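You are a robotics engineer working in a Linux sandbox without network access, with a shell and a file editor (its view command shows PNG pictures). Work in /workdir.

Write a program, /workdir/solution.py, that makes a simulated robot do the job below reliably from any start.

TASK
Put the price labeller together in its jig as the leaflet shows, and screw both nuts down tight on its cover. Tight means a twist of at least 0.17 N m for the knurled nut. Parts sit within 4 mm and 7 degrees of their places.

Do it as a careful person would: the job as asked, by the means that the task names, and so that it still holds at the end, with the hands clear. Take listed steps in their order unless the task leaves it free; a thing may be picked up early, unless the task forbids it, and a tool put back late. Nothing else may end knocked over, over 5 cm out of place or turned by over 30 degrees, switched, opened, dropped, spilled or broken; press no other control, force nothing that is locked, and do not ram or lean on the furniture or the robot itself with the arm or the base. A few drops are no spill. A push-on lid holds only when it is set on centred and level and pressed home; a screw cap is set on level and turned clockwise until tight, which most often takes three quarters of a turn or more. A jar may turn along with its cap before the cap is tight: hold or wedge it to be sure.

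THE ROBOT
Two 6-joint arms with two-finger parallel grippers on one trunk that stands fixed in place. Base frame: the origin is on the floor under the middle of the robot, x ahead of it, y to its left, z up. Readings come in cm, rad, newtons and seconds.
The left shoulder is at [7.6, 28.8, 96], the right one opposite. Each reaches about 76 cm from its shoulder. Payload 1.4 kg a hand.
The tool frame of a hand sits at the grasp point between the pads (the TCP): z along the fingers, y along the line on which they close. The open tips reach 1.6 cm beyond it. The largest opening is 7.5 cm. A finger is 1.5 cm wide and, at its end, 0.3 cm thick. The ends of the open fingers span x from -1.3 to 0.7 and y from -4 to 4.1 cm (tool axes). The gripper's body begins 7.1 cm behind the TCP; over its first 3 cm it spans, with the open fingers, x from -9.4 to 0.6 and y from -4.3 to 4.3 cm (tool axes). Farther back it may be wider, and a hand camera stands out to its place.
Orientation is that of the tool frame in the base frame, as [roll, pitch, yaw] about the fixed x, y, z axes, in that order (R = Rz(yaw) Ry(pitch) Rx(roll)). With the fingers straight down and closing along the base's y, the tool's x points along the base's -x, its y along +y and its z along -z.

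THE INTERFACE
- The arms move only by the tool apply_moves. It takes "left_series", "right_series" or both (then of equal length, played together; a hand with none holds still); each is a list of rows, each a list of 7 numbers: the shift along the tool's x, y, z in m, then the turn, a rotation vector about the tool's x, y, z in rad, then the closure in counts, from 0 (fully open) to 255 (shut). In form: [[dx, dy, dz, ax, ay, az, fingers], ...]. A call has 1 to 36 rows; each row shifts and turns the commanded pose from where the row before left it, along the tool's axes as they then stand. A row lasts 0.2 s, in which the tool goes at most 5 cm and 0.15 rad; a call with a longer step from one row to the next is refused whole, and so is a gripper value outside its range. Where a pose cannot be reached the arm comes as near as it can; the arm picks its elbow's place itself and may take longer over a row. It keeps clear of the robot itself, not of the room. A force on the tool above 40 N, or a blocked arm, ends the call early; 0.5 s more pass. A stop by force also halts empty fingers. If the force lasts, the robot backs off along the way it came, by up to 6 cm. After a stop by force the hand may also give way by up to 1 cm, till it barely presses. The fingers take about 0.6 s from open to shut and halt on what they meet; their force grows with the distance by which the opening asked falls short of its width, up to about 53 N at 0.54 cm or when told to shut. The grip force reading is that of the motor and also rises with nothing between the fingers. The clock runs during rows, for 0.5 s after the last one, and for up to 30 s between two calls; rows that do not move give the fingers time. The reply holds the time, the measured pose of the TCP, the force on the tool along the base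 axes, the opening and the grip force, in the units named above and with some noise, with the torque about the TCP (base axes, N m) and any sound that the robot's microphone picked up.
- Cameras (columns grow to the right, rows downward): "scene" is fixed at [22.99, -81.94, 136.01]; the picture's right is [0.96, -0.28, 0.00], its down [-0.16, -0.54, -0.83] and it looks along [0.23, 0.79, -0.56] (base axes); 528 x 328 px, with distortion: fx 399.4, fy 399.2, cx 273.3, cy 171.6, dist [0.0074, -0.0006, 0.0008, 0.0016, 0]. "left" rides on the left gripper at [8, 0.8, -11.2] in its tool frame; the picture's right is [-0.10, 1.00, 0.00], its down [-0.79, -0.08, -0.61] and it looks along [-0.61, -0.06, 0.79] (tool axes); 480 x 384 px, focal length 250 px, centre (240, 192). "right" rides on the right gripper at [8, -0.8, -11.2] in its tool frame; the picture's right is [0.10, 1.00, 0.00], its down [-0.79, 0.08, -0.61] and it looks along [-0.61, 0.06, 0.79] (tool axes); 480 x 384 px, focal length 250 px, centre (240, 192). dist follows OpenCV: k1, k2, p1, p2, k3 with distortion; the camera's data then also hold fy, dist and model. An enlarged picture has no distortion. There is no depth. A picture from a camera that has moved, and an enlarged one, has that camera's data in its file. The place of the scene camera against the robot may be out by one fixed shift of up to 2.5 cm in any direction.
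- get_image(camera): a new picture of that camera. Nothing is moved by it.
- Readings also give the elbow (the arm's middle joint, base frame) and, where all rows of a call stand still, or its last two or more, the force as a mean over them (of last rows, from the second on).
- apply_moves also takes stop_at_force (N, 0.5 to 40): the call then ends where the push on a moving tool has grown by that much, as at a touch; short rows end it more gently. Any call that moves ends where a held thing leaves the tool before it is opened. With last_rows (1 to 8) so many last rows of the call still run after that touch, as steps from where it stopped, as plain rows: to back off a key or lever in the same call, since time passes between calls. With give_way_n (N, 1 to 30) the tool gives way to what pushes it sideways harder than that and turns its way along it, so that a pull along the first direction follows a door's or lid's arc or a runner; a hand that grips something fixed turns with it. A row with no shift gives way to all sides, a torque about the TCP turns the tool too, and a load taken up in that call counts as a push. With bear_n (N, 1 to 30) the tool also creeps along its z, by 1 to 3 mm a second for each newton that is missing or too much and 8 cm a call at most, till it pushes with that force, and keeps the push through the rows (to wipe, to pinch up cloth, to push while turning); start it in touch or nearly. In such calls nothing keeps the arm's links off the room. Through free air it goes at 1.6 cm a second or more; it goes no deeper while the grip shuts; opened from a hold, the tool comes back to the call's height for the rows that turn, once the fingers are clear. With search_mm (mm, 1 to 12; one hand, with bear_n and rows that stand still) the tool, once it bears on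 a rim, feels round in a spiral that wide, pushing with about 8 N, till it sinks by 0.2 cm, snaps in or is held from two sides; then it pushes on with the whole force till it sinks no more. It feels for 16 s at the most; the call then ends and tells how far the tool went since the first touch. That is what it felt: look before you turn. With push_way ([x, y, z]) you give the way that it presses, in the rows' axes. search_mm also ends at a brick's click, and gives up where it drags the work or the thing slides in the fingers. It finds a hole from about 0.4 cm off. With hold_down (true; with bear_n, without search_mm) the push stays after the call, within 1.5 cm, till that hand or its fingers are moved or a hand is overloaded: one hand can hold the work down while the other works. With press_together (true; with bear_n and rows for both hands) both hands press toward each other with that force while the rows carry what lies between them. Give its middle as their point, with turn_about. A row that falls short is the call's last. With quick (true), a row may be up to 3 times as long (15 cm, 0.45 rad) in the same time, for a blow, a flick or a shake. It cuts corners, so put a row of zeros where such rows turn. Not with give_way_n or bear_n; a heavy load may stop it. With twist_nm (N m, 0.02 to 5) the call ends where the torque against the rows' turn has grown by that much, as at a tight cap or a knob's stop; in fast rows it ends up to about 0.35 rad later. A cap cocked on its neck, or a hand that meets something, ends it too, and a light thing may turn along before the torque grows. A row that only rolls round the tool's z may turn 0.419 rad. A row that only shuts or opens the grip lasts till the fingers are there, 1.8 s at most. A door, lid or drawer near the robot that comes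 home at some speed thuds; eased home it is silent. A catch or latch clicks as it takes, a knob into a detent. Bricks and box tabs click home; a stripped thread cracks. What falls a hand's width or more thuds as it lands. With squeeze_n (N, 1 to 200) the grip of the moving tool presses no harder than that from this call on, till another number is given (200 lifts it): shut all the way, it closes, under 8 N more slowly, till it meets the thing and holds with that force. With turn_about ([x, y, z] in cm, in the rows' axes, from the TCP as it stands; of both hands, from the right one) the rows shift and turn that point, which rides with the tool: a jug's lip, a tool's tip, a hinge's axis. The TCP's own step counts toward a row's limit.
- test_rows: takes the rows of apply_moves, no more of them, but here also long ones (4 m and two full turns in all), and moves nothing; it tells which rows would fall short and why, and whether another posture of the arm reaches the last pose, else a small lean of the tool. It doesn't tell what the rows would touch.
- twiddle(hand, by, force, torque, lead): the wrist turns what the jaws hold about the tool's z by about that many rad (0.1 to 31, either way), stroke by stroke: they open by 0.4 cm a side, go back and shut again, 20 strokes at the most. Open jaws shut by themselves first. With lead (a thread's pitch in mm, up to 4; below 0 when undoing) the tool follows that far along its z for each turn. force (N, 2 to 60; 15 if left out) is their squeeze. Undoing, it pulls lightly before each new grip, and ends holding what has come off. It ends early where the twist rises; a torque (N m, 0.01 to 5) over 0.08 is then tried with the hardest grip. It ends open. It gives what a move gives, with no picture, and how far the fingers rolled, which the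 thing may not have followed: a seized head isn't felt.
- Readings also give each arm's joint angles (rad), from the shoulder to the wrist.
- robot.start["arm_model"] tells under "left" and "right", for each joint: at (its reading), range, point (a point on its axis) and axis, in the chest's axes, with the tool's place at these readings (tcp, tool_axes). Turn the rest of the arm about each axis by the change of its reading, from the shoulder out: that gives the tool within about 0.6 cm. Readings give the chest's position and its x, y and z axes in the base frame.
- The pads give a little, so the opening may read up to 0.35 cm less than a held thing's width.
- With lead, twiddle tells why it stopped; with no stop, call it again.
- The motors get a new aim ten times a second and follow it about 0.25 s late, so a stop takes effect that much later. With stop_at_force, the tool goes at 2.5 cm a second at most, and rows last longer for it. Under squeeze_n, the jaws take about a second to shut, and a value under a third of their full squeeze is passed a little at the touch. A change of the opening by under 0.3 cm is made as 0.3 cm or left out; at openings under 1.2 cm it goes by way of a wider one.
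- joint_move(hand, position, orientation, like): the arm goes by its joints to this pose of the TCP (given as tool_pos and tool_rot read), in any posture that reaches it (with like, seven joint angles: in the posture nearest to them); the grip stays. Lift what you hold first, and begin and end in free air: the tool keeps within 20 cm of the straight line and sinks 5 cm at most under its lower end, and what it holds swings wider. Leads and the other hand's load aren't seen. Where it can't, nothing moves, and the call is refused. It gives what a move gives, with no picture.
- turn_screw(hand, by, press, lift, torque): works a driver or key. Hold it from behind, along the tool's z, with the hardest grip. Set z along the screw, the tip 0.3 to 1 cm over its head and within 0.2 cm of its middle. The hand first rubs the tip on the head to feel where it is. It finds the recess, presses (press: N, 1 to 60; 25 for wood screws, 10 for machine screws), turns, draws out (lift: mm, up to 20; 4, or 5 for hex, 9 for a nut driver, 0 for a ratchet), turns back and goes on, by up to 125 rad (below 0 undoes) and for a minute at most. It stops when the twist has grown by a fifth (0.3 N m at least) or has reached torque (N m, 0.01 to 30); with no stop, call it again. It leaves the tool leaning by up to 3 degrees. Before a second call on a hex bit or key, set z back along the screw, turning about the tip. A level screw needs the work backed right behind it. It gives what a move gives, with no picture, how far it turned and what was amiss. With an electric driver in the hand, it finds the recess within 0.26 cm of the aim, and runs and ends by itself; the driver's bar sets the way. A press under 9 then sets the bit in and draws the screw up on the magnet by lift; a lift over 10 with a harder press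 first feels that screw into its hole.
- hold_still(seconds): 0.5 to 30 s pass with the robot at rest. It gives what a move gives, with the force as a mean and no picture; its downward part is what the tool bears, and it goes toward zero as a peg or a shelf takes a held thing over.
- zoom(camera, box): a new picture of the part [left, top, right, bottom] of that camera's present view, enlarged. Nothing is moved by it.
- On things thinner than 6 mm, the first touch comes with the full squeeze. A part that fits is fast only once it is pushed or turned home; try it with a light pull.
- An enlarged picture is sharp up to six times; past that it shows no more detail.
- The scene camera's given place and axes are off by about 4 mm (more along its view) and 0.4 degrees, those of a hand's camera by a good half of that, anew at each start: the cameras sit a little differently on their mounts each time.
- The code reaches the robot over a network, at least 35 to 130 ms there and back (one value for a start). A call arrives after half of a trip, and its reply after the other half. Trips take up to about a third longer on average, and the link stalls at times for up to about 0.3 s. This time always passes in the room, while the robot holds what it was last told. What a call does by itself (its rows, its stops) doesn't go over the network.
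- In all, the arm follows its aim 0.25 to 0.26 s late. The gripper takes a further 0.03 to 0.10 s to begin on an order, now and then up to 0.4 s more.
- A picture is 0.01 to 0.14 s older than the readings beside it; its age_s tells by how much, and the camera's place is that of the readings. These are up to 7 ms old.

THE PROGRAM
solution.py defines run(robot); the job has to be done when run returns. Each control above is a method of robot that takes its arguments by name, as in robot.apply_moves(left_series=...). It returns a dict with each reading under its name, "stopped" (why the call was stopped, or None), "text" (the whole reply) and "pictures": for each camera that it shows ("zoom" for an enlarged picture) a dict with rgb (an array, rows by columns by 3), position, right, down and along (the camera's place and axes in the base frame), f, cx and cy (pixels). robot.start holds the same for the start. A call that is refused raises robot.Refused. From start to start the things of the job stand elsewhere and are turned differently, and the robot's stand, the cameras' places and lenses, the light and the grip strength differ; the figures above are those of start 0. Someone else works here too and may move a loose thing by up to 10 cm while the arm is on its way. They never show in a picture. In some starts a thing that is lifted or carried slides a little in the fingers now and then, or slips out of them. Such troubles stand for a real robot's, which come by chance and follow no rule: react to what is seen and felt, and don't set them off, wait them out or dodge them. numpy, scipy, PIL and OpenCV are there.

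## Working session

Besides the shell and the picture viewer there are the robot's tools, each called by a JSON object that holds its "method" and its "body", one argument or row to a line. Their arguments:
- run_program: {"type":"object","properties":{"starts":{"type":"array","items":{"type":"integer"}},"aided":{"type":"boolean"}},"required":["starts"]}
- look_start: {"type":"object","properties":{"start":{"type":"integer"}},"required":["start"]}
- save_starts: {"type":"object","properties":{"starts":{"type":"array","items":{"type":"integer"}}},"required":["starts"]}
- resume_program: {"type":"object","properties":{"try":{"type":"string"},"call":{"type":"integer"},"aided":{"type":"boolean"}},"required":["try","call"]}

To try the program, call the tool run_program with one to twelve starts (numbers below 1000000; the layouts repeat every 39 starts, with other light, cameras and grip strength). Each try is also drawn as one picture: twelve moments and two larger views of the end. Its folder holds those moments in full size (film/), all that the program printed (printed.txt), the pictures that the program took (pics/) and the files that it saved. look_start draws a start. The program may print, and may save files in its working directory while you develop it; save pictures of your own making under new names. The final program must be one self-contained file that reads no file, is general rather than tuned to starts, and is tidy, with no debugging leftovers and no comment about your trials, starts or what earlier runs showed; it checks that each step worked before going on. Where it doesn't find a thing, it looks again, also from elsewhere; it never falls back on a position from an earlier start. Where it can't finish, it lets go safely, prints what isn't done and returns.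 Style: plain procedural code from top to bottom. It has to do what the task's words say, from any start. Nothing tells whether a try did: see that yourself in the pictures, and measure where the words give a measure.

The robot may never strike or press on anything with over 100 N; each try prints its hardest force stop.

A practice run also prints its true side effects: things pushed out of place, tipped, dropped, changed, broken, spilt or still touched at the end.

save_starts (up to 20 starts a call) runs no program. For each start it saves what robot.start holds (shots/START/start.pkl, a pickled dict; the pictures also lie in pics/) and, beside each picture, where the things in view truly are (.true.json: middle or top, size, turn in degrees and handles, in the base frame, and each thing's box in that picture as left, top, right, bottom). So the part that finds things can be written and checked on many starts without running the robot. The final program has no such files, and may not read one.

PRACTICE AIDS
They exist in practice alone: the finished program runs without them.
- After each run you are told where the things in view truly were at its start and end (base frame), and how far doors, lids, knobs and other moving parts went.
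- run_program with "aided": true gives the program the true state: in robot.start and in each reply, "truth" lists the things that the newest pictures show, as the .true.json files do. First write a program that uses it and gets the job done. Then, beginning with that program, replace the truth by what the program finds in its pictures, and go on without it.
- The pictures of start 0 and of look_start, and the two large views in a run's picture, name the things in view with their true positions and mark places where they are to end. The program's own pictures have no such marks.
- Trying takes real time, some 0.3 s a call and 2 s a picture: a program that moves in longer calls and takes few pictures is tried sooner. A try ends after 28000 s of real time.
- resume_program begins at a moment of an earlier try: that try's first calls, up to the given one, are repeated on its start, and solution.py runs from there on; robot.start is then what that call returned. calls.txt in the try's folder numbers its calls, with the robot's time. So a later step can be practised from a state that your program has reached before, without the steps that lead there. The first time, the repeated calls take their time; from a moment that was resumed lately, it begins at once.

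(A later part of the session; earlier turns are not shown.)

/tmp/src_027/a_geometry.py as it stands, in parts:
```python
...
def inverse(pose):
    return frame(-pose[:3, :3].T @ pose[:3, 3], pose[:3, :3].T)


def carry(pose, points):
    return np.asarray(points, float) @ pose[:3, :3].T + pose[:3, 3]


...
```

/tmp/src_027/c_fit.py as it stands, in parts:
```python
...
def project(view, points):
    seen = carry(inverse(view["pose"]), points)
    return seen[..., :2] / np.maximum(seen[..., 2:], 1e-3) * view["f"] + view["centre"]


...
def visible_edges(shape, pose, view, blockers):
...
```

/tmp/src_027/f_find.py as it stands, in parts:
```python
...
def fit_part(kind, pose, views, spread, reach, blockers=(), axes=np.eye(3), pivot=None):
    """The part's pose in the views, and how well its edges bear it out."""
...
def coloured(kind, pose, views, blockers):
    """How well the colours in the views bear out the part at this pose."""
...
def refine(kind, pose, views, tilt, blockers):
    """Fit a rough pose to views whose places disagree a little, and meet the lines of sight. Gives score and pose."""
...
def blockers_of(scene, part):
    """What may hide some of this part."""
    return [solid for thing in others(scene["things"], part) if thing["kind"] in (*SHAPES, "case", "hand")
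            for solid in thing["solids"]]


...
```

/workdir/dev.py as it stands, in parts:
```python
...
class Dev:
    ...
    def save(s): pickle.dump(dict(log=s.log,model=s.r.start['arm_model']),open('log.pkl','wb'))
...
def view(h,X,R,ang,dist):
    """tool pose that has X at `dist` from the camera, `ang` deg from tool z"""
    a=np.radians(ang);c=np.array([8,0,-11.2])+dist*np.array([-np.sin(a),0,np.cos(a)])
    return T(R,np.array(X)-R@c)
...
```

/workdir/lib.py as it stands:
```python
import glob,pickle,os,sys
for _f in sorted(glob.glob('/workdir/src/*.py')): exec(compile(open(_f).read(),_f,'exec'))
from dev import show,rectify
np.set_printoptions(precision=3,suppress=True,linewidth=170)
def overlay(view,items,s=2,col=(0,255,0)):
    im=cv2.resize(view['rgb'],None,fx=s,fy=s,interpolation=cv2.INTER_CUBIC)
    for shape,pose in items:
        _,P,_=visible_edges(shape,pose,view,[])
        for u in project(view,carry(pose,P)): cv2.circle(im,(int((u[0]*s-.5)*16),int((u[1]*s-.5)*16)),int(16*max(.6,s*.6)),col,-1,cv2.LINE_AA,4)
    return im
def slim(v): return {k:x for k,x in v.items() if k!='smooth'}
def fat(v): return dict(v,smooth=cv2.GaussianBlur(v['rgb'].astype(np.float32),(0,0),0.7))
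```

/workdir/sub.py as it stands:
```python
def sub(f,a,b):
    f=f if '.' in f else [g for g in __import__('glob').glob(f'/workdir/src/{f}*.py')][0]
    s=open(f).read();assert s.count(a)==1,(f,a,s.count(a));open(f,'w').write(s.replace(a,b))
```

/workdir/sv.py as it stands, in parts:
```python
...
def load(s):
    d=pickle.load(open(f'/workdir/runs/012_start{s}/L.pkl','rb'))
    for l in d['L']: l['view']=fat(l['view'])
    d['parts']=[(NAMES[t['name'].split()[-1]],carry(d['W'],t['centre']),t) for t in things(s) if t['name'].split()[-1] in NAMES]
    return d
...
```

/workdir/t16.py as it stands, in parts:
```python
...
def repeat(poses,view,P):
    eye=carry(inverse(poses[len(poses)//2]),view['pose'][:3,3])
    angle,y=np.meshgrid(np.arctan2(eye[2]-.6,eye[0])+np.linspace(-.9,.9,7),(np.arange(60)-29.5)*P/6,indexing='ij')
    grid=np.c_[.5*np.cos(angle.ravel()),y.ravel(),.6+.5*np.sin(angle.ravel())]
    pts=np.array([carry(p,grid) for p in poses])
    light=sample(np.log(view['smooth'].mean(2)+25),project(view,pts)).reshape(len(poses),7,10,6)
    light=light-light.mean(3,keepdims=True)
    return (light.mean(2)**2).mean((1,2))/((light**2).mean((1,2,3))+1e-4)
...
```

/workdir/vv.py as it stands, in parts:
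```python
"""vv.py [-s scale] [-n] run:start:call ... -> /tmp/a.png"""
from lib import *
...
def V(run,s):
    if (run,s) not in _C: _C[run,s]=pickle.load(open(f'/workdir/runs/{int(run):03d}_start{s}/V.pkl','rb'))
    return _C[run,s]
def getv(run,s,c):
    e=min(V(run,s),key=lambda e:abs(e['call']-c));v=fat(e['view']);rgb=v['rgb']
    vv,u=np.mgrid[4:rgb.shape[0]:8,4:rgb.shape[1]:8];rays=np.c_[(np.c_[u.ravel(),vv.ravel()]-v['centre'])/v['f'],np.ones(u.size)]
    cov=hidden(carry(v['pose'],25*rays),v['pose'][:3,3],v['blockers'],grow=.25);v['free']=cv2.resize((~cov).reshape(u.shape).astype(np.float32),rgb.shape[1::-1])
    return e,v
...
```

{"method": "run_program", "body": {
  "starts": [0,6,3,9,10,11,12,13],
  "aided": true
}}

```text
start 0: the program ran to its end; ended at 1987 s after 998 calls; force stops 0; side effects: none; picture: runs/027_start0/film.png
truly, at the start (base frame, cm): label roll middle [69.9, 25.2, 75.6], turned -19.0 degrees; feed wheel middle [35.4, 15.9, 75.0], turned -136.0 degrees; ink roller middle [35.4, 27.7, 75.0], turned 15.0 degrees; print head middle [55.0, 25.5, 75.9], turned -90.0 degrees; return spring middle [36.5, 4.5, 74.6], turned 179.0 degrees; squeeze lever middle [41.7, -6.2, 75.0], turned -68.0 degrees; labeller cover middle [53.5, -38.6, 76.1], turned 1.0 degrees; knurled nut middle [34.8, -4.0, 74.6], turned -125.0 degrees; knurled nut middle [66.2, -11.7, 74.6], turned -49.0 degrees; labeller case middle [56.2, -8.9, 77.3], turned -90.0 degrees; labeller jig middle [56.0, -9.0, 75.2], turned -90.0 degrees; labeller parts board middle [53.5, 21.0, 75.2], turned -90.0 degrees
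truly, at the end (base frame, cm): label roll middle [57.7, -7.3, 76.8], turned -46.0 degrees; feed wheel middle [53.4, -3.7, 76.7], turned 175.0 degrees; ink roller middle [53.5, 0.2, 76.7], turned -7.0 degrees; print head middle [57.5, -1.4, 76.8], turned -91.0 degrees; return spring middle [57.6, -14.5, 77.3], turned -90.0 degrees; squeeze lever middle [52.4, -13.8, 76.7], turned -90.0 degrees; labeller cover middle [53.5, -38.6, 76.1], turned 1.0 degrees; knurled nut middle [66.2, -11.7, 74.6], turned -49.0 degrees; cover board middle [53.4, -35.3, 74.8], turned -89.0 degrees; labeller parts board middle [53.5, 21.0, 75.2], turned -90.0 degrees
truly, parts that move: yellow display tray left inner wall turns from 90 (shut) to 0 (open) degrees: 0 at the start, 0 to 0 on the way, 0 at the end; yellow display tray left back ear turns from 90 (shut) to 0 (open) degrees: 0 at the start, 0 to 0 on the way, 0 at the end; yellow display tray left wall top turns from 90 (shut) to 0 (open) degrees: 0 at the start, 0 to 0 on the way, 0 at the end; yellow display tray left outer wall turns from 90 (shut) to 0 (open) degrees: 0 at the start, 0 to 0 on the way, 0 at the end; yellow display tray left front ear turns from 90 (shut) to 0 (open) degrees: 0 at the start, 0 to 0 on the way, 0 at the end; yellow display tray back wall turns from 90 (shut) to 0 (open) degrees: 0 at the start, 0 to 0 on the way, 0 at the end
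Not done: the print head has left its place, and the cover and nuts are not put on.
VERDICT no truth 998

start 6: the program ran to its end; ended at 1749 s after 846 calls; force stops 0; side effects: none; picture: runs/027_start6/film.png
truly, at the start (base frame, cm): label roll middle [55.1, 18.7, 75.6], turned 27.0 degrees; feed wheel middle [25.3, 3.7, 75.0], turned -134.0 degrees; ink roller middle [52.3, -13.0, 75.0], turned 75.0 degrees; print head middle [41.8, 19.6, 75.9], turned 32.0 degrees; return spring middle [56.5, 30.4, 74.6], turned 64.0 degrees; squeeze lever middle [28.5, 31.5, 75.7], turned -85.0 degrees; labeller cover middle [37.9, -41.6, 76.1], turned 4.0 degrees; knurled nut middle [51.0, -29.1, 75.4], turned 86.0 degrees; knurled nut middle [28.1, -19.5, 74.6], turned 174.0 degrees; labeller parts board middle [38.5, 21.0, 75.2], turned -90.0 degrees; labeller case middle [41.2, -8.9, 77.3], turned -90.0 degrees; labeller jig middle [41.0, -9.0, 75.2], turned -90.0 degrees; cover board middle [37.8, -38.3, 74.8], turned -86.0 degrees; labeller leaflet middle [67.2, -8.2, 87.3], turned -90.0 degrees; small toilet cleaner bottle middle [56.6, 45.1, 82.9], turned 78.0 degrees
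truly, at the end (base frame, cm): label roll middle [42.6, -7.3, 76.8], turned 9.0 degrees; ink roller middle [38.3, 0.3, 76.7], turned 90.0 degrees; print head middle [42.4, -1.3, 76.8], turned -90.0 degrees; return spring middle [42.6, -14.4, 77.3], turned -89.0 degrees; squeeze lever middle [37.4, -13.8, 76.7], turned -89.0 degrees; labeller cover middle [41.1, -9.0, 78.4], turned -90.0 degrees; knurled nut middle [44.5, 1.6, 79.0], turned 118.0 degrees; knurled nut middle [42.6, -19.2, 79.0], turned 146.0 degrees; cover board middle [37.8, -38.3, 74.8], turned -86.0 degrees; ticket board middle [46.0, 57.0, 75.0], turned -90.0 degrees; labeller parts board middle [38.5, 21.0, 75.2], turned -90.0 degrees; cistern block box middle [51.0, -58.5, 78.1], turned -86.0 degrees; small bathroom cleaner bottle middle [64.4, 45.2, 82.9], turned -84.0 degrees; small floor cleaner bottle middle [64.4, 54.0, 82.9], turned -78.0 degrees; cistern block box middle [60.0, -58.0, 78.1], turned -96.0 degrees
truly, parts that move: yellow display tray left inner wall turns from 90 (shut) to 0 (open) degrees: 0 at the start, 0 to 0 on the way, 0 at the end; yellow display tray left back ear turns from 90 (shut) to 0 (open) degrees: 0 at the start, 0 to 0 on the way, 0 at the end; yellow display tray left wall top turns from 90 (shut) to 0 (open) degrees: 0 at the start, 0 to 0 on the way, 0 at the end; yellow display tray left outer wall turns from 90 (shut) to 0 (open) degrees: 0 at the start, 0 to 0 on the way, 0 at the end; yellow display tray left front ear turns from 90 (shut) to 0 (open) degrees: 0 at the start, 0 to 0 on the way, 0 at the end
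The labeller is put together and both nuts are tight.
VERDICT no truth 846

start 3: the program ran to its end; ended at 1649 s after 791 calls; force stops 0; side effects: none; picture: runs/027_start3/film.png
truly, at the start (base frame, cm): label roll middle [38.6, 16.1, 75.9], turned 85.0 degrees; feed wheel middle [69.0, 29.5, 75.0], turned -59.0 degrees; ink roller middle [43.9, 19.3, 75.8], turned 87.0 degrees; print head middle [50.8, 22.9, 75.9], turned -167.0 degrees; return spring middle [35.4, 28.8, 75.4], turned 59.0 degrees; squeeze lever middle [29.3, 30.8, 75.0], turned 100.0 degrees; labeller cover middle [47.7, -36.7, 76.1], turned 180.0 degrees; knurled nut middle [49.5, -20.7, 74.6], turned 2.0 degrees; knurled nut middle [41.3, -23.8, 75.2], turned -64.0 degrees; labeller parts board middle [48.5, 26.0, 75.2], turned -90.0 degrees; labeller jig middle [51.0, -4.0, 75.2], turned -90.0 degrees; labeller case middle [51.2, -3.9, 77.3], turned -90.0 degrees; cover board middle [47.6, -34.5, 74.8], turned -93.0 degrees
truly, at the end (base frame, cm): label roll middle [52.6, -2.2, 76.8], turned 57.0 degrees; feed wheel middle [48.3, 1.4, 76.7], turned -71.0 degrees; ink roller middle [48.3, 5.4, 76.7], turned 77.0 degrees; print head middle [52.3, 3.8, 76.8], turned -90.0 degrees; squeeze lever middle [47.5, -8.7, 76.7], turned -89.0 degrees; labeller cover middle [51.2, -4.0, 78.4], turned -89.0 degrees; knurled nut middle [54.5, 6.7, 79.0], turned 28.0 degrees; knurled nut middle [52.6, -14.1, 79.0], turned -130.0 degrees; cover board middle [47.6, -34.5, 74.8], turned -93.0 degrees; labeller parts board middle [48.5, 26.0, 75.2], turned -90.0 degrees; bleach ticket middle [53.6, 57.2, 77.1], turned -90.0 degrees; cistern block box middle [61.0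, -53.5, 78.1], turned -86.0 degrees; toilet cleaner ticket middle [58.4, 57.2, 77.1], turned -90.0 degrees; bathroom cleaner ticket middle [53.6, 66.8, 77.1], turned -90.0 degrees; ticket board middle [56.0, 62.0, 75.0], turned -90.0 degrees
truly, parts that move: yellow display tray left inner wall turns from 90 (shut) to 0 (open) degrees: 0 at the start, 0 to 0 on the way, 0 at the end; yellow display tray left outer wall turns from 90 (shut) to 0 (open) degrees: 0 at the start, 0 to 0 on the way, 0 at the end; yellow display tray left back ear turns from 90 (shut) to 0 (open) degrees: 0 at the start, 0 to 0 on the way, 0 at the end; yellow display tray left wall top turns from 90 (shut) to 0 (open) degrees: 0 at the start, 0 to 0 on the way, 0 at the end; yellow display tray left front ear turns from 90 (shut) to 0 (open) degrees: 0 at the start, 0 to 0 on the way, 0 at the end
The labeller is put together and both nuts are tight.
VERDICT no truth 791

start 9: the program ran to its end; ended at 877 s after 436 calls; force stops 0; side effects: gun case was pushed out of place; picture: runs/027_start9/film.png
truly, at the start (base frame, cm): label roll middle [56.7, 16.7, 75.9], turned -81.0 degrees; feed wheel middle [44.1, 2.5, 75.0], turned -150.0 degrees; ink roller middle [34.5, 8.9, 75.0], turned -148.0 degrees; print head middle [55.3, 25.6, 75.9], turned 105.0 degrees; return spring middle [42.5, 16.5, 75.4], turned -174.0 degrees; squeeze lever middle [42.1, 34.2, 75.8], turned 10.0 degrees; labeller cover middle [50.6, -35.2, 76.1], turned -6.0 degrees; knurled nut middle [37.7, -8.4, 74.6], turned 140.0 degrees; knurled nut middle [52.6, -22.5, 75.4], turned -115.0 degrees; labeller parts board middle [53.5, 26.0, 75.2], turned -90.0 degrees; labeller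 case middle [56.2, -3.9, 77.3], turned -90.0 degrees; labeller jig middle [56.0, -4.0, 75.2], turned -90.0 degrees; cover board middle [51.0, -31.9, 74.8], turned -96.0 degrees
truly, at the end (base frame, cm): label roll middle [56.7, 16.7, 75.9], turned -81.0 degrees; feed wheel middle [44.6, -3.2, 76.0], turned -108.0 degrees; print head middle [47.8, -0.1, 77.3], turned -79.0 degrees; return spring middle [57.4, -9.7, 75.9], turned 90.0 degrees; squeeze lever middle [45.9, -13.2, 75.6], turned -75.0 degrees; labeller cover middle [50.6, -35.2, 76.1], turned -6.0 degrees; knurled nut middle [37.7, -8.4, 74.6], turned 140.0 degrees; knurled nut middle [52.6, -22.5, 75.4], turned -115.0 degrees; cover board middle [51.0, -31.9, 74.8], turned -96.0 degrees; labeller parts board middle [53.5, 26.0, 75.2], turned -90.0 degrees; bleach ticket middle [58.6, 57.2, 77.1], turned -90.0 degrees
truly, parts that move: yellow display tray left inner wall turns from 90 (shut) to 0 (open) degrees: 0 at the start, 0 to 0 on the way, 0 at the end; yellow display tray left outer wall turns from 90 (shut) to 0 (open) degrees: 0 at the start, 0 to 0 on the way, 0 at the end; yellow display tray left back ear turns from 90 (shut) to 0 (open) degrees: 0 at the start, 0 to 0 on the way, 0 at the end; yellow display tray left wall top turns from 90 (shut) to 0 (open) degrees: 0 at the start, 0 to 0 on the way, 0 at the end; yellow display tray left front ear turns from 90 (shut) to 0 (open) degrees: 0 at the start, 0 to 0 on the way, 0 at the end
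Not done: the spring is not in its place, and the later steps are not done.
VERDICT no truth 436

start 10: the program ran to its end; ended at 439 s after 250 calls; force stops 0; side effects: none; picture: runs/027_start10/film.png
truly, at the start (base frame, cm): label roll middle [65.9, 40.7, 75.1], turned -107.0 degrees; feed wheel middle [74.5, 24.5, 75.0], turned 19.0 degrees; ink roller middle [41.9, 1.1, 75.0], turned 50.0 degrees; print head middle [55.0, 30.5, 75.9], turned -90.0 degrees; return spring middle [36.1, 25.9, 74.6], turned -161.0 degrees; squeeze lever middle [39.2, 18.2, 75.8], turned 178.0 degrees; labeller cover middle [48.0, -39.6, 76.1], turned -92.0 degrees; knurled nut middle [63.0, -23.3, 74.6], turned -176.0 degrees; knurled nut middle [36.8, -20.0, 74.6], turned -98.0 degrees; labeller parts board middle [53.5, 26.0, 75.2], turned -90.0 degrees; cover board middle [53.3, -35.1, 74.8], turned -91.0 degrees; labeller case middle [56.2, -3.9, 77.3], turned -90.0 degrees; labeller jig middle [56.0, -4.0, 75.2], turned -90.0 degrees; cistern block box middle [66.0, -53.5, 78.1], turned -86.0 degrees
truly, at the end (base frame, cm): label roll middle [65.9, 40.7, 75.1], turned -107.0 degrees; feed wheel middle [74.5, 24.5, 75.0], turned 19.0 degrees; ink roller middle [53.4, 5.4, 76.7], turned 53.0 degrees; print head middle [57.5, 3.7, 76.8], turned -91.0 degrees; return spring middle [36.1, 25.9, 74.6], turned -161.0 degrees; squeeze lever middle [39.2, 18.2, 75.8], turned 178.0 degrees; labeller cover middle [48.0, -39.6, 76.1], turned -92.0 degrees; knurled nut middle [63.0, -23.3, 74.6], turned -176.0 degrees; knurled nut middle [36.8, -20.0, 74.6], turned -98.0 degrees; cover board middle [53.3, -35.1, 74.8], turned -91.0 degrees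; labeller parts board middle [53.5, 26.0, 75.2], turned -90.0 degrees; bleach ticket middle [58.6, 57.2, 77.1], turned -90.0 degrees
truly, parts that move: yellow display tray left inner wall turns from 90 (shut) to 0 (open) degrees: 0 at the start, 0 to 0 on the way, 0 at the end; yellow display tray left wall top turns from 90 (shut) to 0 (open) degrees: 0 at the start, 0 to 0 on the way, 0 at the end; yellow display tray left front ear turns from 90 (shut) to 0 (open) degrees: 0 at the start, 0 to 0 on the way, 0 at the end; yellow display tray left outer wall turns from 90 (shut) to 0 (open) degrees: 0 at the start, 0 to 0 on the way, 0 at the end
Not done: the feed wheel is not in its place, and the later steps are not done.
VERDICT no truth 250

start 11: the program ran to its end; ended at 1458 s after 733 calls; force stops 0; side effects: shelf toilet2 tipped; shelf bath2 tipped; shelf bath2 was pushed out of place; gun case was pushed out of place; shelf toilet2 was pushed out of place; picture: runs/027_start11/film.png
truly, at the start (base frame, cm): label roll middle [67.6, 34.8, 75.1], turned 98.0 degrees; feed wheel middle [51.4, 21.3, 75.8], turned 95.0 degrees; ink roller middle [31.4, 17.6, 75.0], turned -59.0 degrees; print head middle [44.3, 32.9, 75.9], turned 19.0 degrees; return spring middle [60.2, 25.9, 74.6], turned -74.0 degrees; squeeze lever middle [25.7, 37.0, 75.0], turned -101.0 degrees; labeller cover middle [43.4, -32.3, 76.1], turned 0.0 degrees; knurled nut middle [44.6, -23.3, 75.4], turned -84.0 degrees; knurled nut middle [35.9, -16.5, 74.6], turned -23.0 degrees; labeller jig middle [46.0, 1.0, 75.2], turned -90.0 degrees; labeller case middle [46.2, 1.1, 77.3], turned -90.0 degrees; bleach ticket middle [48.6, 62.2, 77.1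], turned -90.0 degrees; labeller parts board middle [43.5, 31.0, 75.2], turned -90.0 degrees; cover board middle [43.5, -29.0, 74.8], turned -90.0 degrees; toilet cleaner ticket middle [53.4, 62.2, 77.1], turned -90.0 degrees; bathroom cleaner ticket middle [48.6, 71.8, 77.1], turned -90.0 degrees
truly, at the end (base frame, cm): label roll middle [67.6, 34.8, 75.1], turned 98.0 degrees; feed wheel middle [51.4, 21.3, 75.8], turned 95.0 degrees; ink roller middle [31.4, 17.6, 75.0], turned -59.0 degrees; print head middle [59.0, 43.2, 76.3], turned -26.0 degrees; return spring middle [60.2, 25.9, 74.6], turned -74.0 degrees; squeeze lever middle [25.7, 37.0, 75.0], turned -101.0 degrees; labeller cover middle [43.4, -32.3, 76.1], turned 0.0 degrees; knurled nut middle [44.6, -23.3, 75.4], turned -84.0 degrees; knurled nut middle [35.9, -16.5, 74.6], turned -23.0 degrees; labeller parts board middle [43.5, 31.0, 75.2], turned -90.0 degrees; cover board middle [43.5, -29.0, 74.8], turned -90.0 degrees; bleach ticket middle [50.1, 61.6, 77.1], turned -84.0 degrees; cistern block box middle [56.0, -48.5, 78.1], turned -86.0 degrees; toilet cleaner ticket middle [55.3, 62.2, 77.1], turned -84.0 degrees; yellow display tray left front ear middle [51.1, -63.9, 74.1], turned to 0.0 degrees (shut 90.0, open 0.0); bathroom cleaner ticket middle [49.2, 71.2, 77.1], turned -84.0 degrees
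truly, parts that move: yellow display tray left front ear turns from 90 (shut) to 0 (open) degrees: 0 at the start, 0 to 0 on the way, 0 at the end; yellow display tray left inner wall turns from 90 (shut) to 0 (open) degrees: 0 at the start, 0 to 0 on the way, 0 at the end; yellow display tray left outer wall turns from 90 (shut) to 0 (open) degrees: 0 at the start, 0 to 0 on the way, 0 at the end; yellow display tray left wall top turns from 90 (shut) to 0 (open) degrees: 0 at the start, 0 to 0 on the way, 0 at the end
Not done: the print head is not in its place, and the later steps are not done.
VERDICT no truth 733

start 12: the program ran to its end; ended at 1967 s after 1101 calls; force stops 0; side effects: none; picture: runs/027_start12/film.png
truly, at the start (base frame, cm): label roll middle [39.6, 12.3, 75.1], turned -166.0 degrees; feed wheel middle [56.1, 43.8, 75.0], turned 175.0 degrees; ink roller middle [69.8, 32.0, 75.0], turned 3.0 degrees; print head middle [48.7, 33.0, 75.9], turned -178.0 degrees; return spring middle [36.0, 38.8, 75.4], turned 24.0 degrees; squeeze lever middle [41.5, 32.1, 75.8], turned -96.0 degrees; labeller cover middle [54.4, -33.0, 76.1], turned 24.0 degrees; knurled nut middle [54.1, -16.2, 74.6], turned -102.0 degrees; knurled nut middle [39.8, -3.2, 74.6], turned -171.0 degrees; labeller parts board middle [49.3, 28.0, 75.2], turned -95.0 degrees; labeller jig middle [56.0, 1.0, 75.2], turned -90.0 degrees; labeller case middle [56.2, 1.1, 77.3], turned -90.0 degrees; cover board middle [49.6, -31.3, 74.8], turned -82.0 degrees
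truly, at the end (base frame, cm): label roll middle [57.7, 2.7, 76.8], turned -172.0 degrees; feed wheel middle [53.5, 6.3, 76.7], turned 149.0 degrees; ink roller middle [53.5, 10.3, 76.7], turned -19.0 degrees; print head middle [57.4, 8.7, 76.8], turned -90.0 degrees; return spring middle [57.5, -4.4, 77.3], turned -90.0 degrees; squeeze lever middle [52.4, -3.8, 76.7], turned -90.0 degrees; labeller cover middle [54.4, -33.0, 76.1], turned 24.0 degrees; knurled nut middle [54.1, -16.2, 74.6], turned -102.0 degrees; knurled nut middle [39.8, -3.2, 74.6], turned -171.0 degrees; labeller jig middle [56.0, 1.0, 75.2], turned -90.0 degrees; labeller case middle [56.2, 1.1, 77.3], turned -90.0 degrees; cover board middle [49.6, -31.3, 74.8], turned -82.0 degrees; labeller leaflet middle [84.7, 0.7, 87.3], turned -104.0 degrees; cistern block box middle [66.0, -48.5, 78.1], turned -86.0 degrees; labeller parts board middle [49.3, 28.0, 75.2], turned -95.0 degrees; cistern block box middle [75.0, -48.0, 78.1], turned -96.0 degrees
truly, parts that move: yellow display tray left inner wall turns from 90 (shut) to 0 (open) degrees: 0 at the start, 0 to 0 on the way, 0 at the end; yellow display tray left wall top turns from 90 (shut) to 0 (open) degrees: 0 at the start, 0 to 0 on the way, 0 at the end; yellow display tray left front ear turns from 90 (shut) to 0 (open) degrees: 0 at the start, 0 to 0 on the way, 0 at the end; yellow display tray left outer wall turns from 90 (shut) to 0 (open) degrees: 0 at the start, 0 to 0 on the way, 0 at the end
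Traceback (most recent call last):
  File "/workdir/harness.py", line 100, in go
    try: body(Proxy(robot))
         ~~~~^^^^^^^^^^^^^^
  File "/workdir/src/z_run.py", line 53, in run
    undone = do_job(scene)
  File "/workdir/src/z_run.py", line 22, in do_job
    if not check(scene, part):
           ~~~~~^^^^^^^^^^^^^
  File "/workdir/src/h_do.py", line 269, in check
    return assemble(scene, part)
  File "/workdir/harness.py", line 40, in g
    x=f(*a,**k);after(x,b,*a,**k);return x
  File "/workdir/src/h_do.py", line 275, in assemble
    if not part["found"] and not search(scene, part, scene["jig"][:3, 3]):
                                 ~~~~~~^^^^^^^^^^^^^^^^^^^^^^^^^^^^^^^^^^
  File "/workdir/harness.py", line 40, in g
    x=f(*a,**k);after(x,b,*a,**k);return x
  File "/workdir/src/f_find.py", line 486, in search
    if confirm(scene, part, 0.5):
       ~~~~~~~^^^^^^^^^^^^^^^^^^
  File "/workdir/src/f_find.py", line 469, in confirm
    if examine(scene, part, pose):
       ~~~~~~~^^^^^^^^^^^^^^^^^^^
  File "/workdir/src/f_find.py", line 433, in examine
    view = look_from(arm, middle, 21 if size < 8 else 32, aside, pitch, size + 1.5)
  File "/workdir/src/f_find.py", line 344, in look_from
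    if pose is None or swing(arm, pose):
                       ~~~~~^^^^^^^^^^^
  File "/workdir/src/d_arm.py", line 270, in swing
    return play(arm, paced(arm, best[1], 4.0 if arm["load"] is None else 2.5))
  File "/workdir/src/d_arm.py", line 149, in play
    reply = arm["robot"].apply_moves(**{arm["name"] + "_series": rows[first:first + 36]}, **options)
  File "/workdir/harness.py", line 29, in call
    if S['calls']>S.get('cap',1100): raise RuntimeError('call cap')
                                     ^^^^^^^^^^^^^^^^^^^^^^^^^^^^^^
RuntimeError: call cap

VERDICT head 1 roller 1 wheel 1 lever 1 spring 1 roll 1 cover 342!! nut 132!! nut 132!! 1101

start 13: the program ran to its end; ended at 1709 s after 912 calls; force stops 0; side effects: none; picture: runs/027_start13/film.png
truly, at the start (base frame, cm): label roll middle [43.0, 37.0, 75.7], turned 115.0 degrees; feed wheel middle [66.5, 4.3, 75.0], turned -138.0 degrees; ink roller middle [34.6, 36.4, 75.0], turned 132.0 degrees; print head middle [55.0, 30.5, 75.9], turned -90.0 degrees; return spring middle [42.2, 14.4, 75.0], turned 84.0 degrees; squeeze lever middle [64.4, 24.2, 75.8], turned -41.0 degrees; labeller cover middle [51.7, -35.8, 76.1], turned 136.0 degrees; knurled nut middle [44.0, -14.9, 74.6], turned 161.0 degrees; knurled nut middle [42.2, 1.8, 74.6], turned 99.0 degrees; labeller jig middle [56.0, -4.0, 75.2], turned -90.0 degrees; labeller case middle [56.2, -3.9, 77.3], turned -90.0 degrees; cover board middle [50.8, -33.8, 74.8], turned -84.0 degrees; bleach ticket middle [58.6, 57.2, 77.1], turned -90.0 degrees
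truly, at the end (base frame, cm): label roll middle [57.7, -2.3, 76.8], turned -5.0 degrees; feed wheel middle [53.5, 1.3, 76.7], turned -117.0 degrees; ink roller middle [53.5, 5.3, 76.7], turned 97.0 degrees; print head middle [57.4, 3.7, 76.8], turned -90.0 degrees; return spring middle [57.5, -9.5, 77.3], turned 90.0 degrees; squeeze lever middle [52.4, -8.8, 76.7], turned -90.0 degrees; labeller cover middle [51.7, -35.8, 76.1], turned 136.0 degrees; knurled nut middle [44.0, -14.9, 74.6], turned 161.0 degrees; knurled nut middle [42.2, 1.8, 74.6], turned 99.0 degrees; cover board middle [50.8, -33.8, 74.8], turned -84.0 degrees; labeller parts board middle [53.5, 26.0, 75.2], turned -90.0 degrees; bleach ticket middle [58.6, 57.2, 77.1], turned -90.0 degrees
truly, parts that move: yellow display tray left inner wall turns from 90 (shut) to 0 (open) degrees: 0 at the start, 0 to 0 on the way, 0 at the end; yellow display tray left back ear turns from 90 (shut) to 0 (open) degrees: 0 at the start, 0 to 0 on the way, 0 at the end; yellow display tray left wall top turns from 90 (shut) to 0 (open) degrees: 0 at the start, 0 to 0 on the way, 0 at the end; yellow display tray left outer wall turns from 90 (shut) to 0 (open) degrees: 0 at the start, 0 to 0 on the way, 0 at the end; yellow display tray left front ear turns from 90 (shut) to 0 (open) degrees: 0 at the start, 0 to 0 on the way, 0 at the end; yellow display tray back wall turns from 90 (shut) to 0 (open) degrees: 0 at the start, 0 to 0 on the way, 0 at the end
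Not done: the print head has left its place, and the cover and nuts are not put on.
VERDICT no truth 912
```

```bash
cd /workdir; cat > lg.sh <<'E'
#!/bin/bash
# lg.sh run start [from] [to] [pattern]
awk -v a=${3:-0} -v b=${4:-99999} '{c=substr($1,2)+0} c>=a&&c<=b' runs/$(printf %03d $1)_start$2/log.txt | grep -E "${5:-.}" | sed -E 's/ q \(.*//; s/  +/ /g; s/ rot \(.*//' | cut -c1-${W:-130}
E
chmod +x lg.sh; for s in 0 12 13; do echo == $s; ./lg.sh 27 $s 360 9999 "DONE|FAILED|identify|SEARCH|PLAN|DRIFT" | head -16; done
```

```text
== 0
[390] identify label roll 0.42 (25.9,45.9,3.6) y-90 T79
[394] identify label roll 0.09 (-21.7,44.8,3.0) y-58 T86
[399] identify label roll 0.29 (-3.4,-35.5,2.8) y-88 T82
[403] identify label roll 0.24 (6.5,-26.3,3.2) y77 T74
[454] identify label roll 0.78 (14.3,34.2,1.3) y177 T11
[454] SEARCH roll True
[454] PLAN roll left cost 1.4 pitch 45 open 6.8 seat
[487] identify label roll 0.93 (1.7,1.7,2.7) y38 T1
[487] DONE roll (0.4,0.1,-0.1) t=926
[495] identify print head 0.46 (1.5,7.7,2.7) y-1 T1
[555] identify print head 0.26 (1.5,7.7,2.7) y-1 T2
[561] identify print head 0.23 (0.8,12.7,2.5) y91 T100
[568] identify print head 0.46 (-6.7,1.3,2.7) y-10 T94
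[575] identify print head 0.27 (-6.8,8.3,3.5) y90 T96
[600] identify print head 0.33 (-27.0,-4.4,2.0) y-90 T179
[620] identify print head 0.40 (-27.0,-17.1,0.5) y-89 T92
== 12
[406] identify print head 0.35 (0.5,13.4,1.4) y-64 T78
[412] identify print head 0.33 (-6.7,3.4,1.3) y91 T96
[418] identify print head 0.41 (-6.7,8.5,1.6) y89 T101
[424] identify print head 0.32 (-7.0,4.2,2.8) y-90 T97
[463] identify print head 0.41 (-27.3,-19.8,1.5) y-78 T97
[486] identify print head 0.24 (-0.4,7.3,5.1) y1 T169
[491] identify print head 0.39 (-27.8,-31.6,0.7) y90 T93
[497] identify print head 0.35 (1.2,-13.0,0.8) y0 T104
[504] identify print head 0.56 (1.5,7.7,2.7) y-0 T2
[560] identify print head 0.14 (-25.5,5.8,2.2) y157 T88
[566] identify print head 0.16 (-5.9,7.8,2.0) y-29 T72
[570] identify print head 0.49 (-25.7,21.1,1.4) y90 T75
[576] identify print head 0.25 (-7.4,8.9,5.2) y-178 T100
[576] SEARCH head False
[584] identify print head 0.58 (1.5,7.7,2.7) y-0 T2
[598] identify print head 0.29 (1.5,7.6,2.1) y0 T180
== 13
[361] TAKE FAILED head w 3.55/2.35
[369] identify print head 0.64 (1.4,7.7,2.1) y0 T180
[369] PLAN head right cost 6.1 pitch 49 open 3.5 via (-20.0,0.0,1.9) y73 T90
[378] TAKE FAILED head w 3.55/2.35
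[386] identify print head 0.65 (1.4,7.7,2.1) y-0 T180
[386] PLAN head left cost 6.6 pitch 28 open 3.5 via (-8.0,36.0,3.7) y97 T99
[396] TAKE FAILED head w 3.55/2.35
[404] identify print head 0.69 (1.4,7.7,2.1) y-0 T180
[412] identify print head 0.37 (1.4,7.7,2.7) y0 T1
[420] identify print head 0.58 (1.4,7.7,2.8) y-0 T1
[437] identify print head 0.41 (-0.5,13.2,3.0) y-89 T80
[483] identify print head 0.33 (-6.6,9.0,1.1) y-90 T97
[490] identify print head 0.21 (3.1,-12.9,0.9) y-180 T108
[497] identify print head 0.34 (-6.7,3.4,2.7) y-152 T94
[503] identify print head 0.33 (-0.5,7.5,5.0) y-1 T9
[544] identify print head 0.35 (-26.5,-18.9,1.6) y24 T92
```

```bash
cd /workdir; export OMP_NUM_THREADS=1 OPENBLAS_NUM_THREADS=1; for s in 0 3 6 9 10 12 13; do echo -n "$s: "; grep -E "identify print head" runs/027_start$s/log.txt | grep "(1\.[345],7\.[678]" | awk '{printf "%s%s ", $1,$5}'; echo; done; python3 - <<'E'
from vv import *
for s,c in((0,495),(12,584),(13,369)):
    print([ (e['call'],int(e['view']['f']),e['fits'] and e['fits'][0][0]) for e in V(27,s) if c-8<e['call']<=c])
    V.__globals__['_C'].clear()
E
```

```text
0: [213]0.69 [495]0.46 [555]0.26 [817]0.45 
3: [180]0.78 [350]0.74 
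6: [176]0.80 [336]0.56 [344]0.63 
9: [233]0.77 
10: [184]0.84 
12: [179]0.70 [336]0.57 [504]0.56 [584]0.58 [598]0.29 [676]0.65 [692]0.59 [700]0.44 [946]0.55 [956]0.55 
13: [185]0.80 [353]0.72 [369]0.64 [386]0.65 [404]0.69 [412]0.37 [420]0.58 [575]0.36 [673]0.61 [899]0.38 
[(491, 888, []), (492, 369, 'case'), (494, 779, []), (495, 450, 'case')]
[(578, 438, []), (580, 754, []), (581, 340, 'case'), (583, 689, []), (584, 404, 'case')]
[(365, 806, []), (366, 355, 'case'), (368, 743, []), (369, 437, 'case')]
```

```bash
cd /workdir; export OMP_NUM_THREADS=1 OPENBLAS_NUM_THREADS=1; cat > t35.py <<'E'
from vv import *
ims=[]
for s,cs in((0,(491,494)),(12,(580,583)),(13,(365,368))):
    sc=pickle.load(open(f'runs/027_start{s}/scene_6.pkl','rb'));jig=sc['jig'];p=sc['parts'][0]
    views=[]
    for c in cs:
        e,v=getv(27,s,c);ej,_=getv(27,s,c+1);v['pose']=jig@inverse(ej['fits'][0][1])@v['pose'];views.append(v)
    bl=blockers_of(sc,p);pose=jig@p['seat']
    sco,pose=refine('print head',pose,views,.15,bl)
    print(s,round(sco,2),[fit_part('print head',pose,[v],np.repeat([.2,.04],3),.4,bl)[1] for v in views],coloured('print head',pose,views,bl))
    for v in views:
        im=v['rgb'].copy();_,P,_=visible_edges(p['shape'],pose,v,bl)
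        for u in project(v,carry(pose,P)): cv2.circle(im,(int(u[0]),int(u[1])),1,(0,255,0),-1)
        ims.append(im[:384,:480])
    V.__globals__['_C'].clear()
ims=[cv2.resize(i,(420,336)) for i in ims]
Image.fromarray(np.vstack([np.hstack(ims[0::2]),np.hstack(ims[1::2])])).save('/tmp/a.png')
E
python3 t35.py
```

```text
0 0.46 [np.float64(0.8263473053892215), np.float64(0.7741935483870968)] 0.57757175
12 0.57 [np.float64(0.7094594594594594), np.float64(0.7320261437908496)] 0.7889587
13 0.35 [np.float64(0.9337349397590361), np.float64(0.7516778523489933)] 0.4119838
```

View /tmp/a.png

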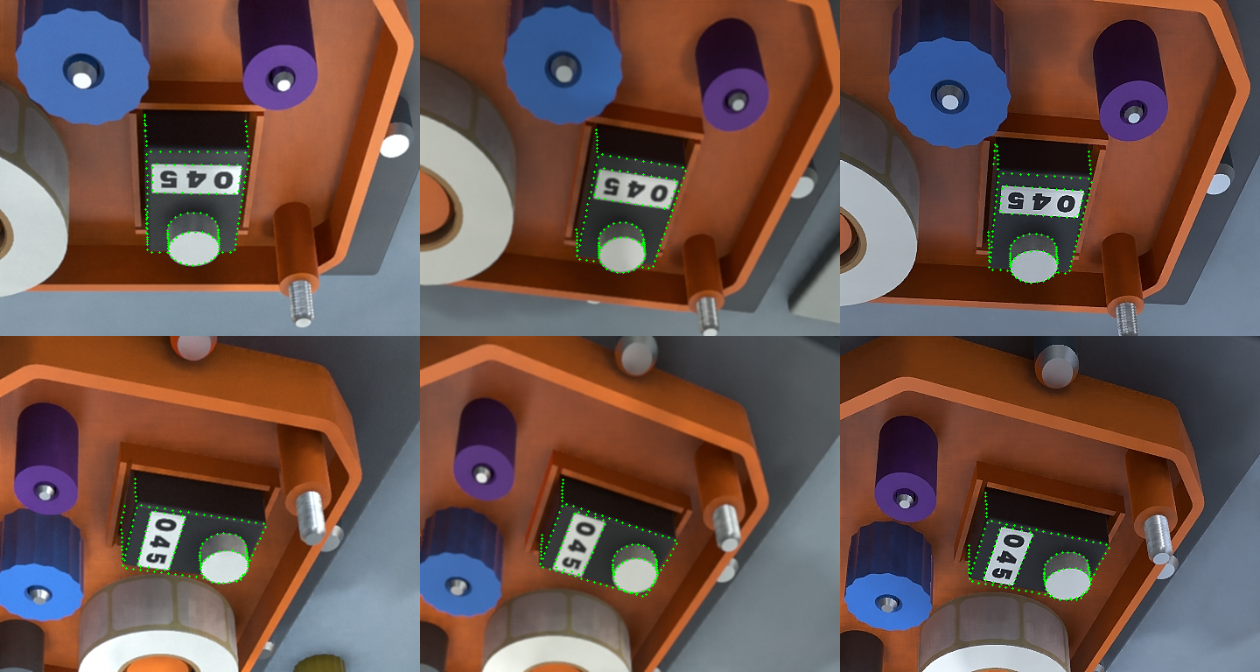

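```bash
cd /workdir; python3 - <<'E'
from sub import sub
sub('f_find','light = light - np.median(light[free])','light = light - np.log(np.median(view["smooth"].max(2)[free]) + 4)')
E
export OMP_NUM_THREADS=1; python3 t35.py; echo == 10; ./lg.sh 27 10 0 9999 "identify feed|PLAN wheel|FAILED" | head -5; echo == 11; ./lg.sh 27 11 0 260 | head -70
```

```text
0 0.8 [np.float64(0.8263473053892215), np.float64(0.7741935483870968)] 1.0
12 0.72 [np.float64(0.7094594594594594), np.float64(0.7320261437908496)] 1.0
13 0.84 [np.float64(0.9337349397590361), np.float64(0.7516778523489933)] 1.0
== 10
[127] identify feed wheel 0.99 (18.7,28.6,0.8) y89 T0
[215] PLAN wheel none
[219] identify feed wheel 0.99 (18.7,28.6,0.9) y111 T0
[219] PLAN wheel none
[223] identify feed wheel 1.00 (18.9,28.3,0.7) y-20 T0
== 11
[117] identify ink roller 0.90 (-14.6,16.6,1.1) y8 T1
[121] identify feed wheel 0.88 (5.4,20.4,2.1) y83 T1
[125] identify label roll 0.94 (21.5,34.1,1.3) y99 T0
[130] identify cover 0.81 (-2.4,-33.3,2.1) y90 T0
[134] identify nut 0.94 (-10.0,-17.6,0.8) y119 T0
[138] identify nut 0.98 (-1.2,-24.4,1.4) y14 T0
[143] identify print head 0.94 (-1.6,32.0,1.8) y109 T1
[147] identify lever 0.63 (17.4,50.8,1.2) y-82 T9
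[151] identify spring 0.81 (14.4,25.0,0.4) y-164 T0
[151] SNAP 0
[151] PLAN head left cost 0.9 pitch 7 open 4.7 seat
[154] approach (-1.3,-0.6,-0.8)
[155] sight head 0.83 (-0.8,1.7,0.2) deg(0.1,0.3,0.4)
[156] approach (0.1,0.5,-0.2)
[157] approach (0.1,0.8,-0.2)
[159] move z9.3 (0.4,0.3,-0.4) F (0.6,0.4,-0.6) w3.54
[159] pick head True w 3.54/3.54
[160] sight head 0.83 (-1.0,0.1,-0.3) deg(-0.1,-3.0,-0.0)
[162] approach (0.2,1.2,-0.5)
[163] sight head 0.83 (0.2,-0.0,0.1) deg(0.1,1.1,0.1)
[164] jig 0.93 n736 (0.6,0.6,0.1) mrad(1.3,-1.4,1.5)
[164] off (-0.5,0.9,15.2)
[165] approach (-0.8,-1.6,-0.3)
[166] sight head 0.85 (0.2,0.0,-0.1) deg(-0.0,0.4,0.1)
[167] jig 0.92 n735 (0.6,0.6,0.1) mrad(2.0,-1.4,0.9)
[167] off (-0.8,-1.4,10.7)
[168] approach (0.7,0.2,-0.2)
[169] move z3.8 (0.0,0.4,3.2) F (0.0,0.9,1.4) w3.54
[169] insert True
[171] DRIFT labeller case [ 46.2 1.1 77.3 -90. ] [ 46.1 1.2 82.2 -90. ] 1
[171] move z9.3 (-1.3,2.2,-5.3) F (-1.1,0.0,-1.5) w4.22
[173] DRIFT labeller case [ 46.1 1.2 82.2 -90. ] [56.4 9.4 84.6 13. ] 2
[175] jig 0.21 n970 (0.0,0.0,0.0) mrad(0.0,0.0,0.0)
[176] DRIFT labeller case [56.4 9.4 84.6 13. ] [ 48.8 2.8 86.3 -66. ] 13
[178] jig 0.22 n1011 (0.0,0.0,0.0) mrad(0.0,0.0,0.0)
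[178] identify print head 0.07 (-0.7,6.2,2.6) y-78 T88
[179] DRIFT labeller case [ 48.8 2.8 86.3 -66. ] [ 50.4 6.2 93.9 -27. ] 2
[181] DRIFT labeller case [ 50.4 6.2 93.9 -27. ] [61.8 2.2 86.8 11. ] 21
[183] DRIFT labeller case [61.8 2.2 86.8 11. ] [ 57.1 -2.7 86.8 -68. ] 24
[184] identify print head 0.00 (10.9,1.5,2.4) y-48 T84
[185] DRIFT labeller case [ 57.1 -2.7 86.8 -68. ] [ 47.6 3.9 95.7 -30. ] 8
[187] DRIFT labeller case [ 47.6 3.9 95.7 -30. ] [32.1 45.5 99.5 28. ] 3
[191] identify print head 0.00 (9.6,-2.6,3.1) y150 T91
[193] DRIFT labeller case [32.1 45.5 99.5 28. ] [ 47.4 3.9 98.2 -30. ] 9
[195] DRIFT labeller case [ 47.4 3.9 98.2 -30. ] [32.1 45.5 99.5 28. ] 3
[199] identify print head 0.05 (12.6,-3.8,4.8) y87 T97
[201] DRIFT labeller case [32.1 45.5 99.5 28. ] [ 52. -0.1 94.5 -32. ] 12
[203] DRIFT labeller case [ 52. -0.1 94.5 -32. ] [32.2 45.5 99.2 28. ] 1
[207] identify print head 0.08 (16.2,-8.6,1.7) y-96 T90
[209] DRIFT labeller case [32.2 45.5 99.2 28. ] [ 52.1 -0.4 94.2 -32. ] 9
[211] DRIFT labeller case [ 52.1 -0.4 94.2 -32. ] [32.2 45.5 98.7 28. ] 3
[215] identify print head 0.12 (17.1,-10.6,1.2) y-96 T12
[217] DRIFT labeller case [32.2 45.5 98.7 28. ] [ 52.4 18. 93.5 -13. ] 2
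[219] DRIFT labeller case [ 52.4 18. 93.5 -13. ] [64.4 17.5 86.2 25. ] 14
[221] DRIFT labeller case [64.4 17.5 86.2 25. ] [ 61.2 10.7 86. -53. ] 16
[222] identify print head 0.00 (12.7,14.6,2.6) y45 T95
[223] DRIFT labeller case [ 61.2 10.7 86. -53. ] [32.2 45.5 98.4 28. ] 5
[229] DRIFT labeller case [32.2 45.5 98.4 28. ] [ 34.8 -4.6 92.6 -48. ] 11
[231] DRIFT labeller case [ 34.8 -4.6 92.6 -48. ] [32.2 45.7 98.2 28. ] 6
[235] identify print head 0.23 (-8.4,-7.0,2.4) y125 T101
[237] DRIFT labeller case [32.2 45.7 98.2 28. ] [ 33.6 -3.7 92.8 -49. ] 8
[239] DRIFT labeller case [ 33.6 -3.7 92.8 -49. ] [ 39.3 15.1 91.2 -22. ] 19
[241] DRIFT labeller case [ 39.3 15.1 91.2 -22. ] [50. 16.9 82.7 17. ] 12
[243] DRIFT labeller case [50. 16.9 82.7 17. ] [ 42.4 9. 85.1 -62. ] 8
[244] identify print head 0.20 (-7.1,12.8,2.3) y-171 T104
[245] DRIFT labeller case [ 42.4 9. 85.1 -62. ] [64. 21.4 93. -7. ] 11
[247] DRIFT labeller case [64. 21.4 93. -7. ] [32.2 45.7 98.2 29. ] 6
[251] DRIFT labeller case [32.2 45.7 98.2 29. ] [52.9 38.5 92.9 12. ] 5
[253] DRIFT labeller case [52.9 38.5 92.9 12. ] [32.2 45.6 98.2 28. ] 6
[257] DRIFT labeller case [32.2 45.6 98.2 28. ] [40. 40.9 91.2 19. ] 20
```

```bash
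cd /workdir; export OMP_NUM_THREADS=1; grep "PLAN head" runs/027_start11/log.txt | head -1; grep -h "PLAN head" runs/027_start{0,3,6,9,10,12,13}/log.txt | grep seat | cut -c1-150;  python3 vv.py -s .9 -n 27:11:166,167,174,175,178,181; echo == 9;  ./lg.sh 27 9 300 440 | awk '/PLAN spring/{f=1} f' | grep -v approach | head -50
```

```text
[151] PLAN head left cost 0.9 pitch 7 open 4.7 seat q (0.1,0.7,1.7,0.6,0.0,0.2) (-0.5,1.0,1.2,1.0,-0.1,-1.1)
[169] PLAN head left cost 1.7 pitch 42 open 3.5 seat q (-0.1,0.7,1.9,-0.2,0.0,0.1) (-0.6,1.1,1.1,0.3,0.4,0.5)
[153] PLAN head left cost 1.4 pitch 21 open 3.5 seat q (-0.1,0.8,1.5,0.7,-0.3,-1.2) (-0.5,1.0,1.1,0.7,0.2,0.6)
[149] PLAN head left cost 1.0 pitch 7 open 4.7 seat q (-0.2,0.7,1.8,0.6,0.1,0.8) (-0.7,1.1,1.0,1.0,-0.1,-0.8)
[202] PLAN head right cost 1.9 pitch 42 open 3.5 seat q (0.8,0.6,2.1,-0.3,0.1,0.2) (0.7,1.1,1.0,0.4,-0.4,-0.5)
[157] PLAN head left cost 1.6 pitch 35 open 3.5 seat q (0.0,0.7,1.8,0.1,0.0,-0.1) (-0.5,1.1,1.1,0.5,0.3,0.4)
[151] PLAN head left cost 1.6 pitch 28 open 3.5 seat q (0.2,0.8,1.5,0.9,-0.5,-1.7) (-0.4,1.0,1.1,0.5,0.2,0.4)
[157] PLAN head left cost 1.6 pitch 35 open 3.5 seat q (0.0,0.7,1.8,0.0,-0.0,-0.1) (-0.5,1.0,1.1,0.4,0.3,0.4)
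== 9
[318] PLAN spring right cost 1.8 pitch 19 open 2.4 seat
[322] sight spring 0.72 (-2.5,4.0,-0.8) deg(0.0,-0.3,0.5)
[327] move z9.3 (-1.2,0.3,-2.7) F (1.5,1.4,-2.2) w1.15
[327] pick spring True w 1.15/1.20
[328] sight spring 0.82 (-4.2,0.1,-1.0) deg(0.0,1.0,0.0)
[331] sight spring 1.00 (0.5,-0.1,-1.9) deg(0.0,-1.3,0.0)
[332] jig 0.85 n623 (-0.5,1.0,-0.3) mrad(1.6,-1.6,-0.2)
[332] off (-1.2,-1.2,19.5)
[334] sight spring 1.00 (-0.3,0.0,-0.1) deg(-0.0,-0.2,-0.0)
[335] jig 0.83 n576 (-0.6,0.7,-0.1) mrad(0.9,-2.8,-0.7)
[335] off (-0.6,-0.5,12.8)
[337] move z3.9 (1.3,0.9,5.1) F (1.8,1.2,0.6) w1.15
[338] feel (1.5,0.7,2.1)
[338] insert True
[340] move z5.9 (-1.0,-0.4,-2.1) F (1.8,1.0,-0.6) w1.85
[341] move z9.3 (-0.5,1.0,-0.3) F (0.8,0.7,-0.9) w1.85
[345] jig 0.92 n1031 (0.9,-0.9,-0.4) mrad(-0.7,2.3,-0.6)
[348] jig 0.94 n688 (0.5,1.2,-0.6) mrad(-1.7,2.6,2.3)
[348] identify spring 0.85 (1.8,-5.1,2.8) y-179 T1
[348] PLAN spring right cost 3.8 pitch 6 open 2.4 via (-16.0,-22.0,1.5) y-80 T0
[352] sight spring 0.59 (0.0,-4.4,-0.0) deg(-3.5,-0.1,-1.7)
[359] DRIFT feed wheel [ 53.5 1.4 76.7 -119. ] [ 53.4 0.7 78.3 -120. ] 15
[359] DRIFT ink roller [ 53.4 5.4 76.7 -140. ] [ 53.3 4.6 77.3 -141. ] 15
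[359] DRIFT print head [ 57.5 3.8 76.8 -91. ] [ 57.4 3.1 77.8 -90. ] 15
[359] DRIFT squeeze lever [ 52.4 -8.9 76.7 -90. ] [ 52.3 -9.1 80.7 -90. ] 11
[359] DRIFT labeller case [ 56.2 -3.9 77.3 -90. ] [ 56.2 -4.2 80.2 -90. ] 15
[359] move z9.3 (-1.7,0.3,-4.7) F (0.5,0.1,-0.8) w1.40
[359] pick spring True w 1.40/1.20
[360] sight spring 0.45 (-0.6,0.9,-0.5) deg(-0.0,-13.5,-0.4)
[361] DRIFT feed wheel [ 53.4 0.7 78.3 -120. ] [ 44.6 -3.2 76. -108. ] 18
[361] DRIFT ink roller [ 53.3 4.6 77.3 -141. ] [ 43.8 0.8 76. -142. ] 18
[361] DRIFT print head [ 57.4 3.1 77.8 -90. ] [ 47.8 -0.1 77.3 -79. ] 18
[361] DRIFT squeeze lever [ 52.3 -9.1 80.7 -90. ] [ 45.9 -13.2 75.6 -75. ] 19
[361] DRIFT labeller case [ 56.2 -4.2 80.2 -90. ] [ 48.1 -7.8 77.4 -79. ] 18
[363] move z2.9 (-0.2,0.6,0.9) F (0.3,-0.1,0.6) w1.12
[365] move z9.3 (1.0,0.7,1.4) F (0.9,-0.4,0.0) w1.82
[370] identify spring 0.80 (-16.1,-21.8,1.3) y-80 T1
[370] PLAN spring right cost 1.8 pitch 14 open 2.4 seat
[374] sight spring 0.78 (0.3,1.6,-1.3) deg(-0.1,0.6,-0.2)
[380] move z9.3 (0.5,0.6,0.4) F (-0.5,-0.9,-1.0) w1.12
[380] pick spring True w 1.12/1.20
[381] sight spring 0.83 (-2.5,0.0,0.0) deg(0.0,-1.2,0.0)
[384] sight spring 0.97 (-0.1,-0.0,0.3) deg(-0.1,-0.1,-0.4)
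[385] jig 0.26 n598 (0.0,0.0,0.0) mrad(0.0,0.0,0.0)
[385] off (-2.5,0.2,16.7)
[387] sight spring 0.97 (-0.6,-0.0,1.2) deg(0.0,-0.3,0.0)
[388] jig 0.25 n578 (0.0,0.0,0.0) mrad(0.0,0.0,0.0)
[388] off (-0.1,3.0,11.6)
[390] sight spring 1.00 (-0.1,0.1,0.0) deg(-0.0,-0.2,-0.1)
[391] jig 0.25 n564 (0.0,-0.0,0.0) mrad(0.0,0.0,0.0)
```

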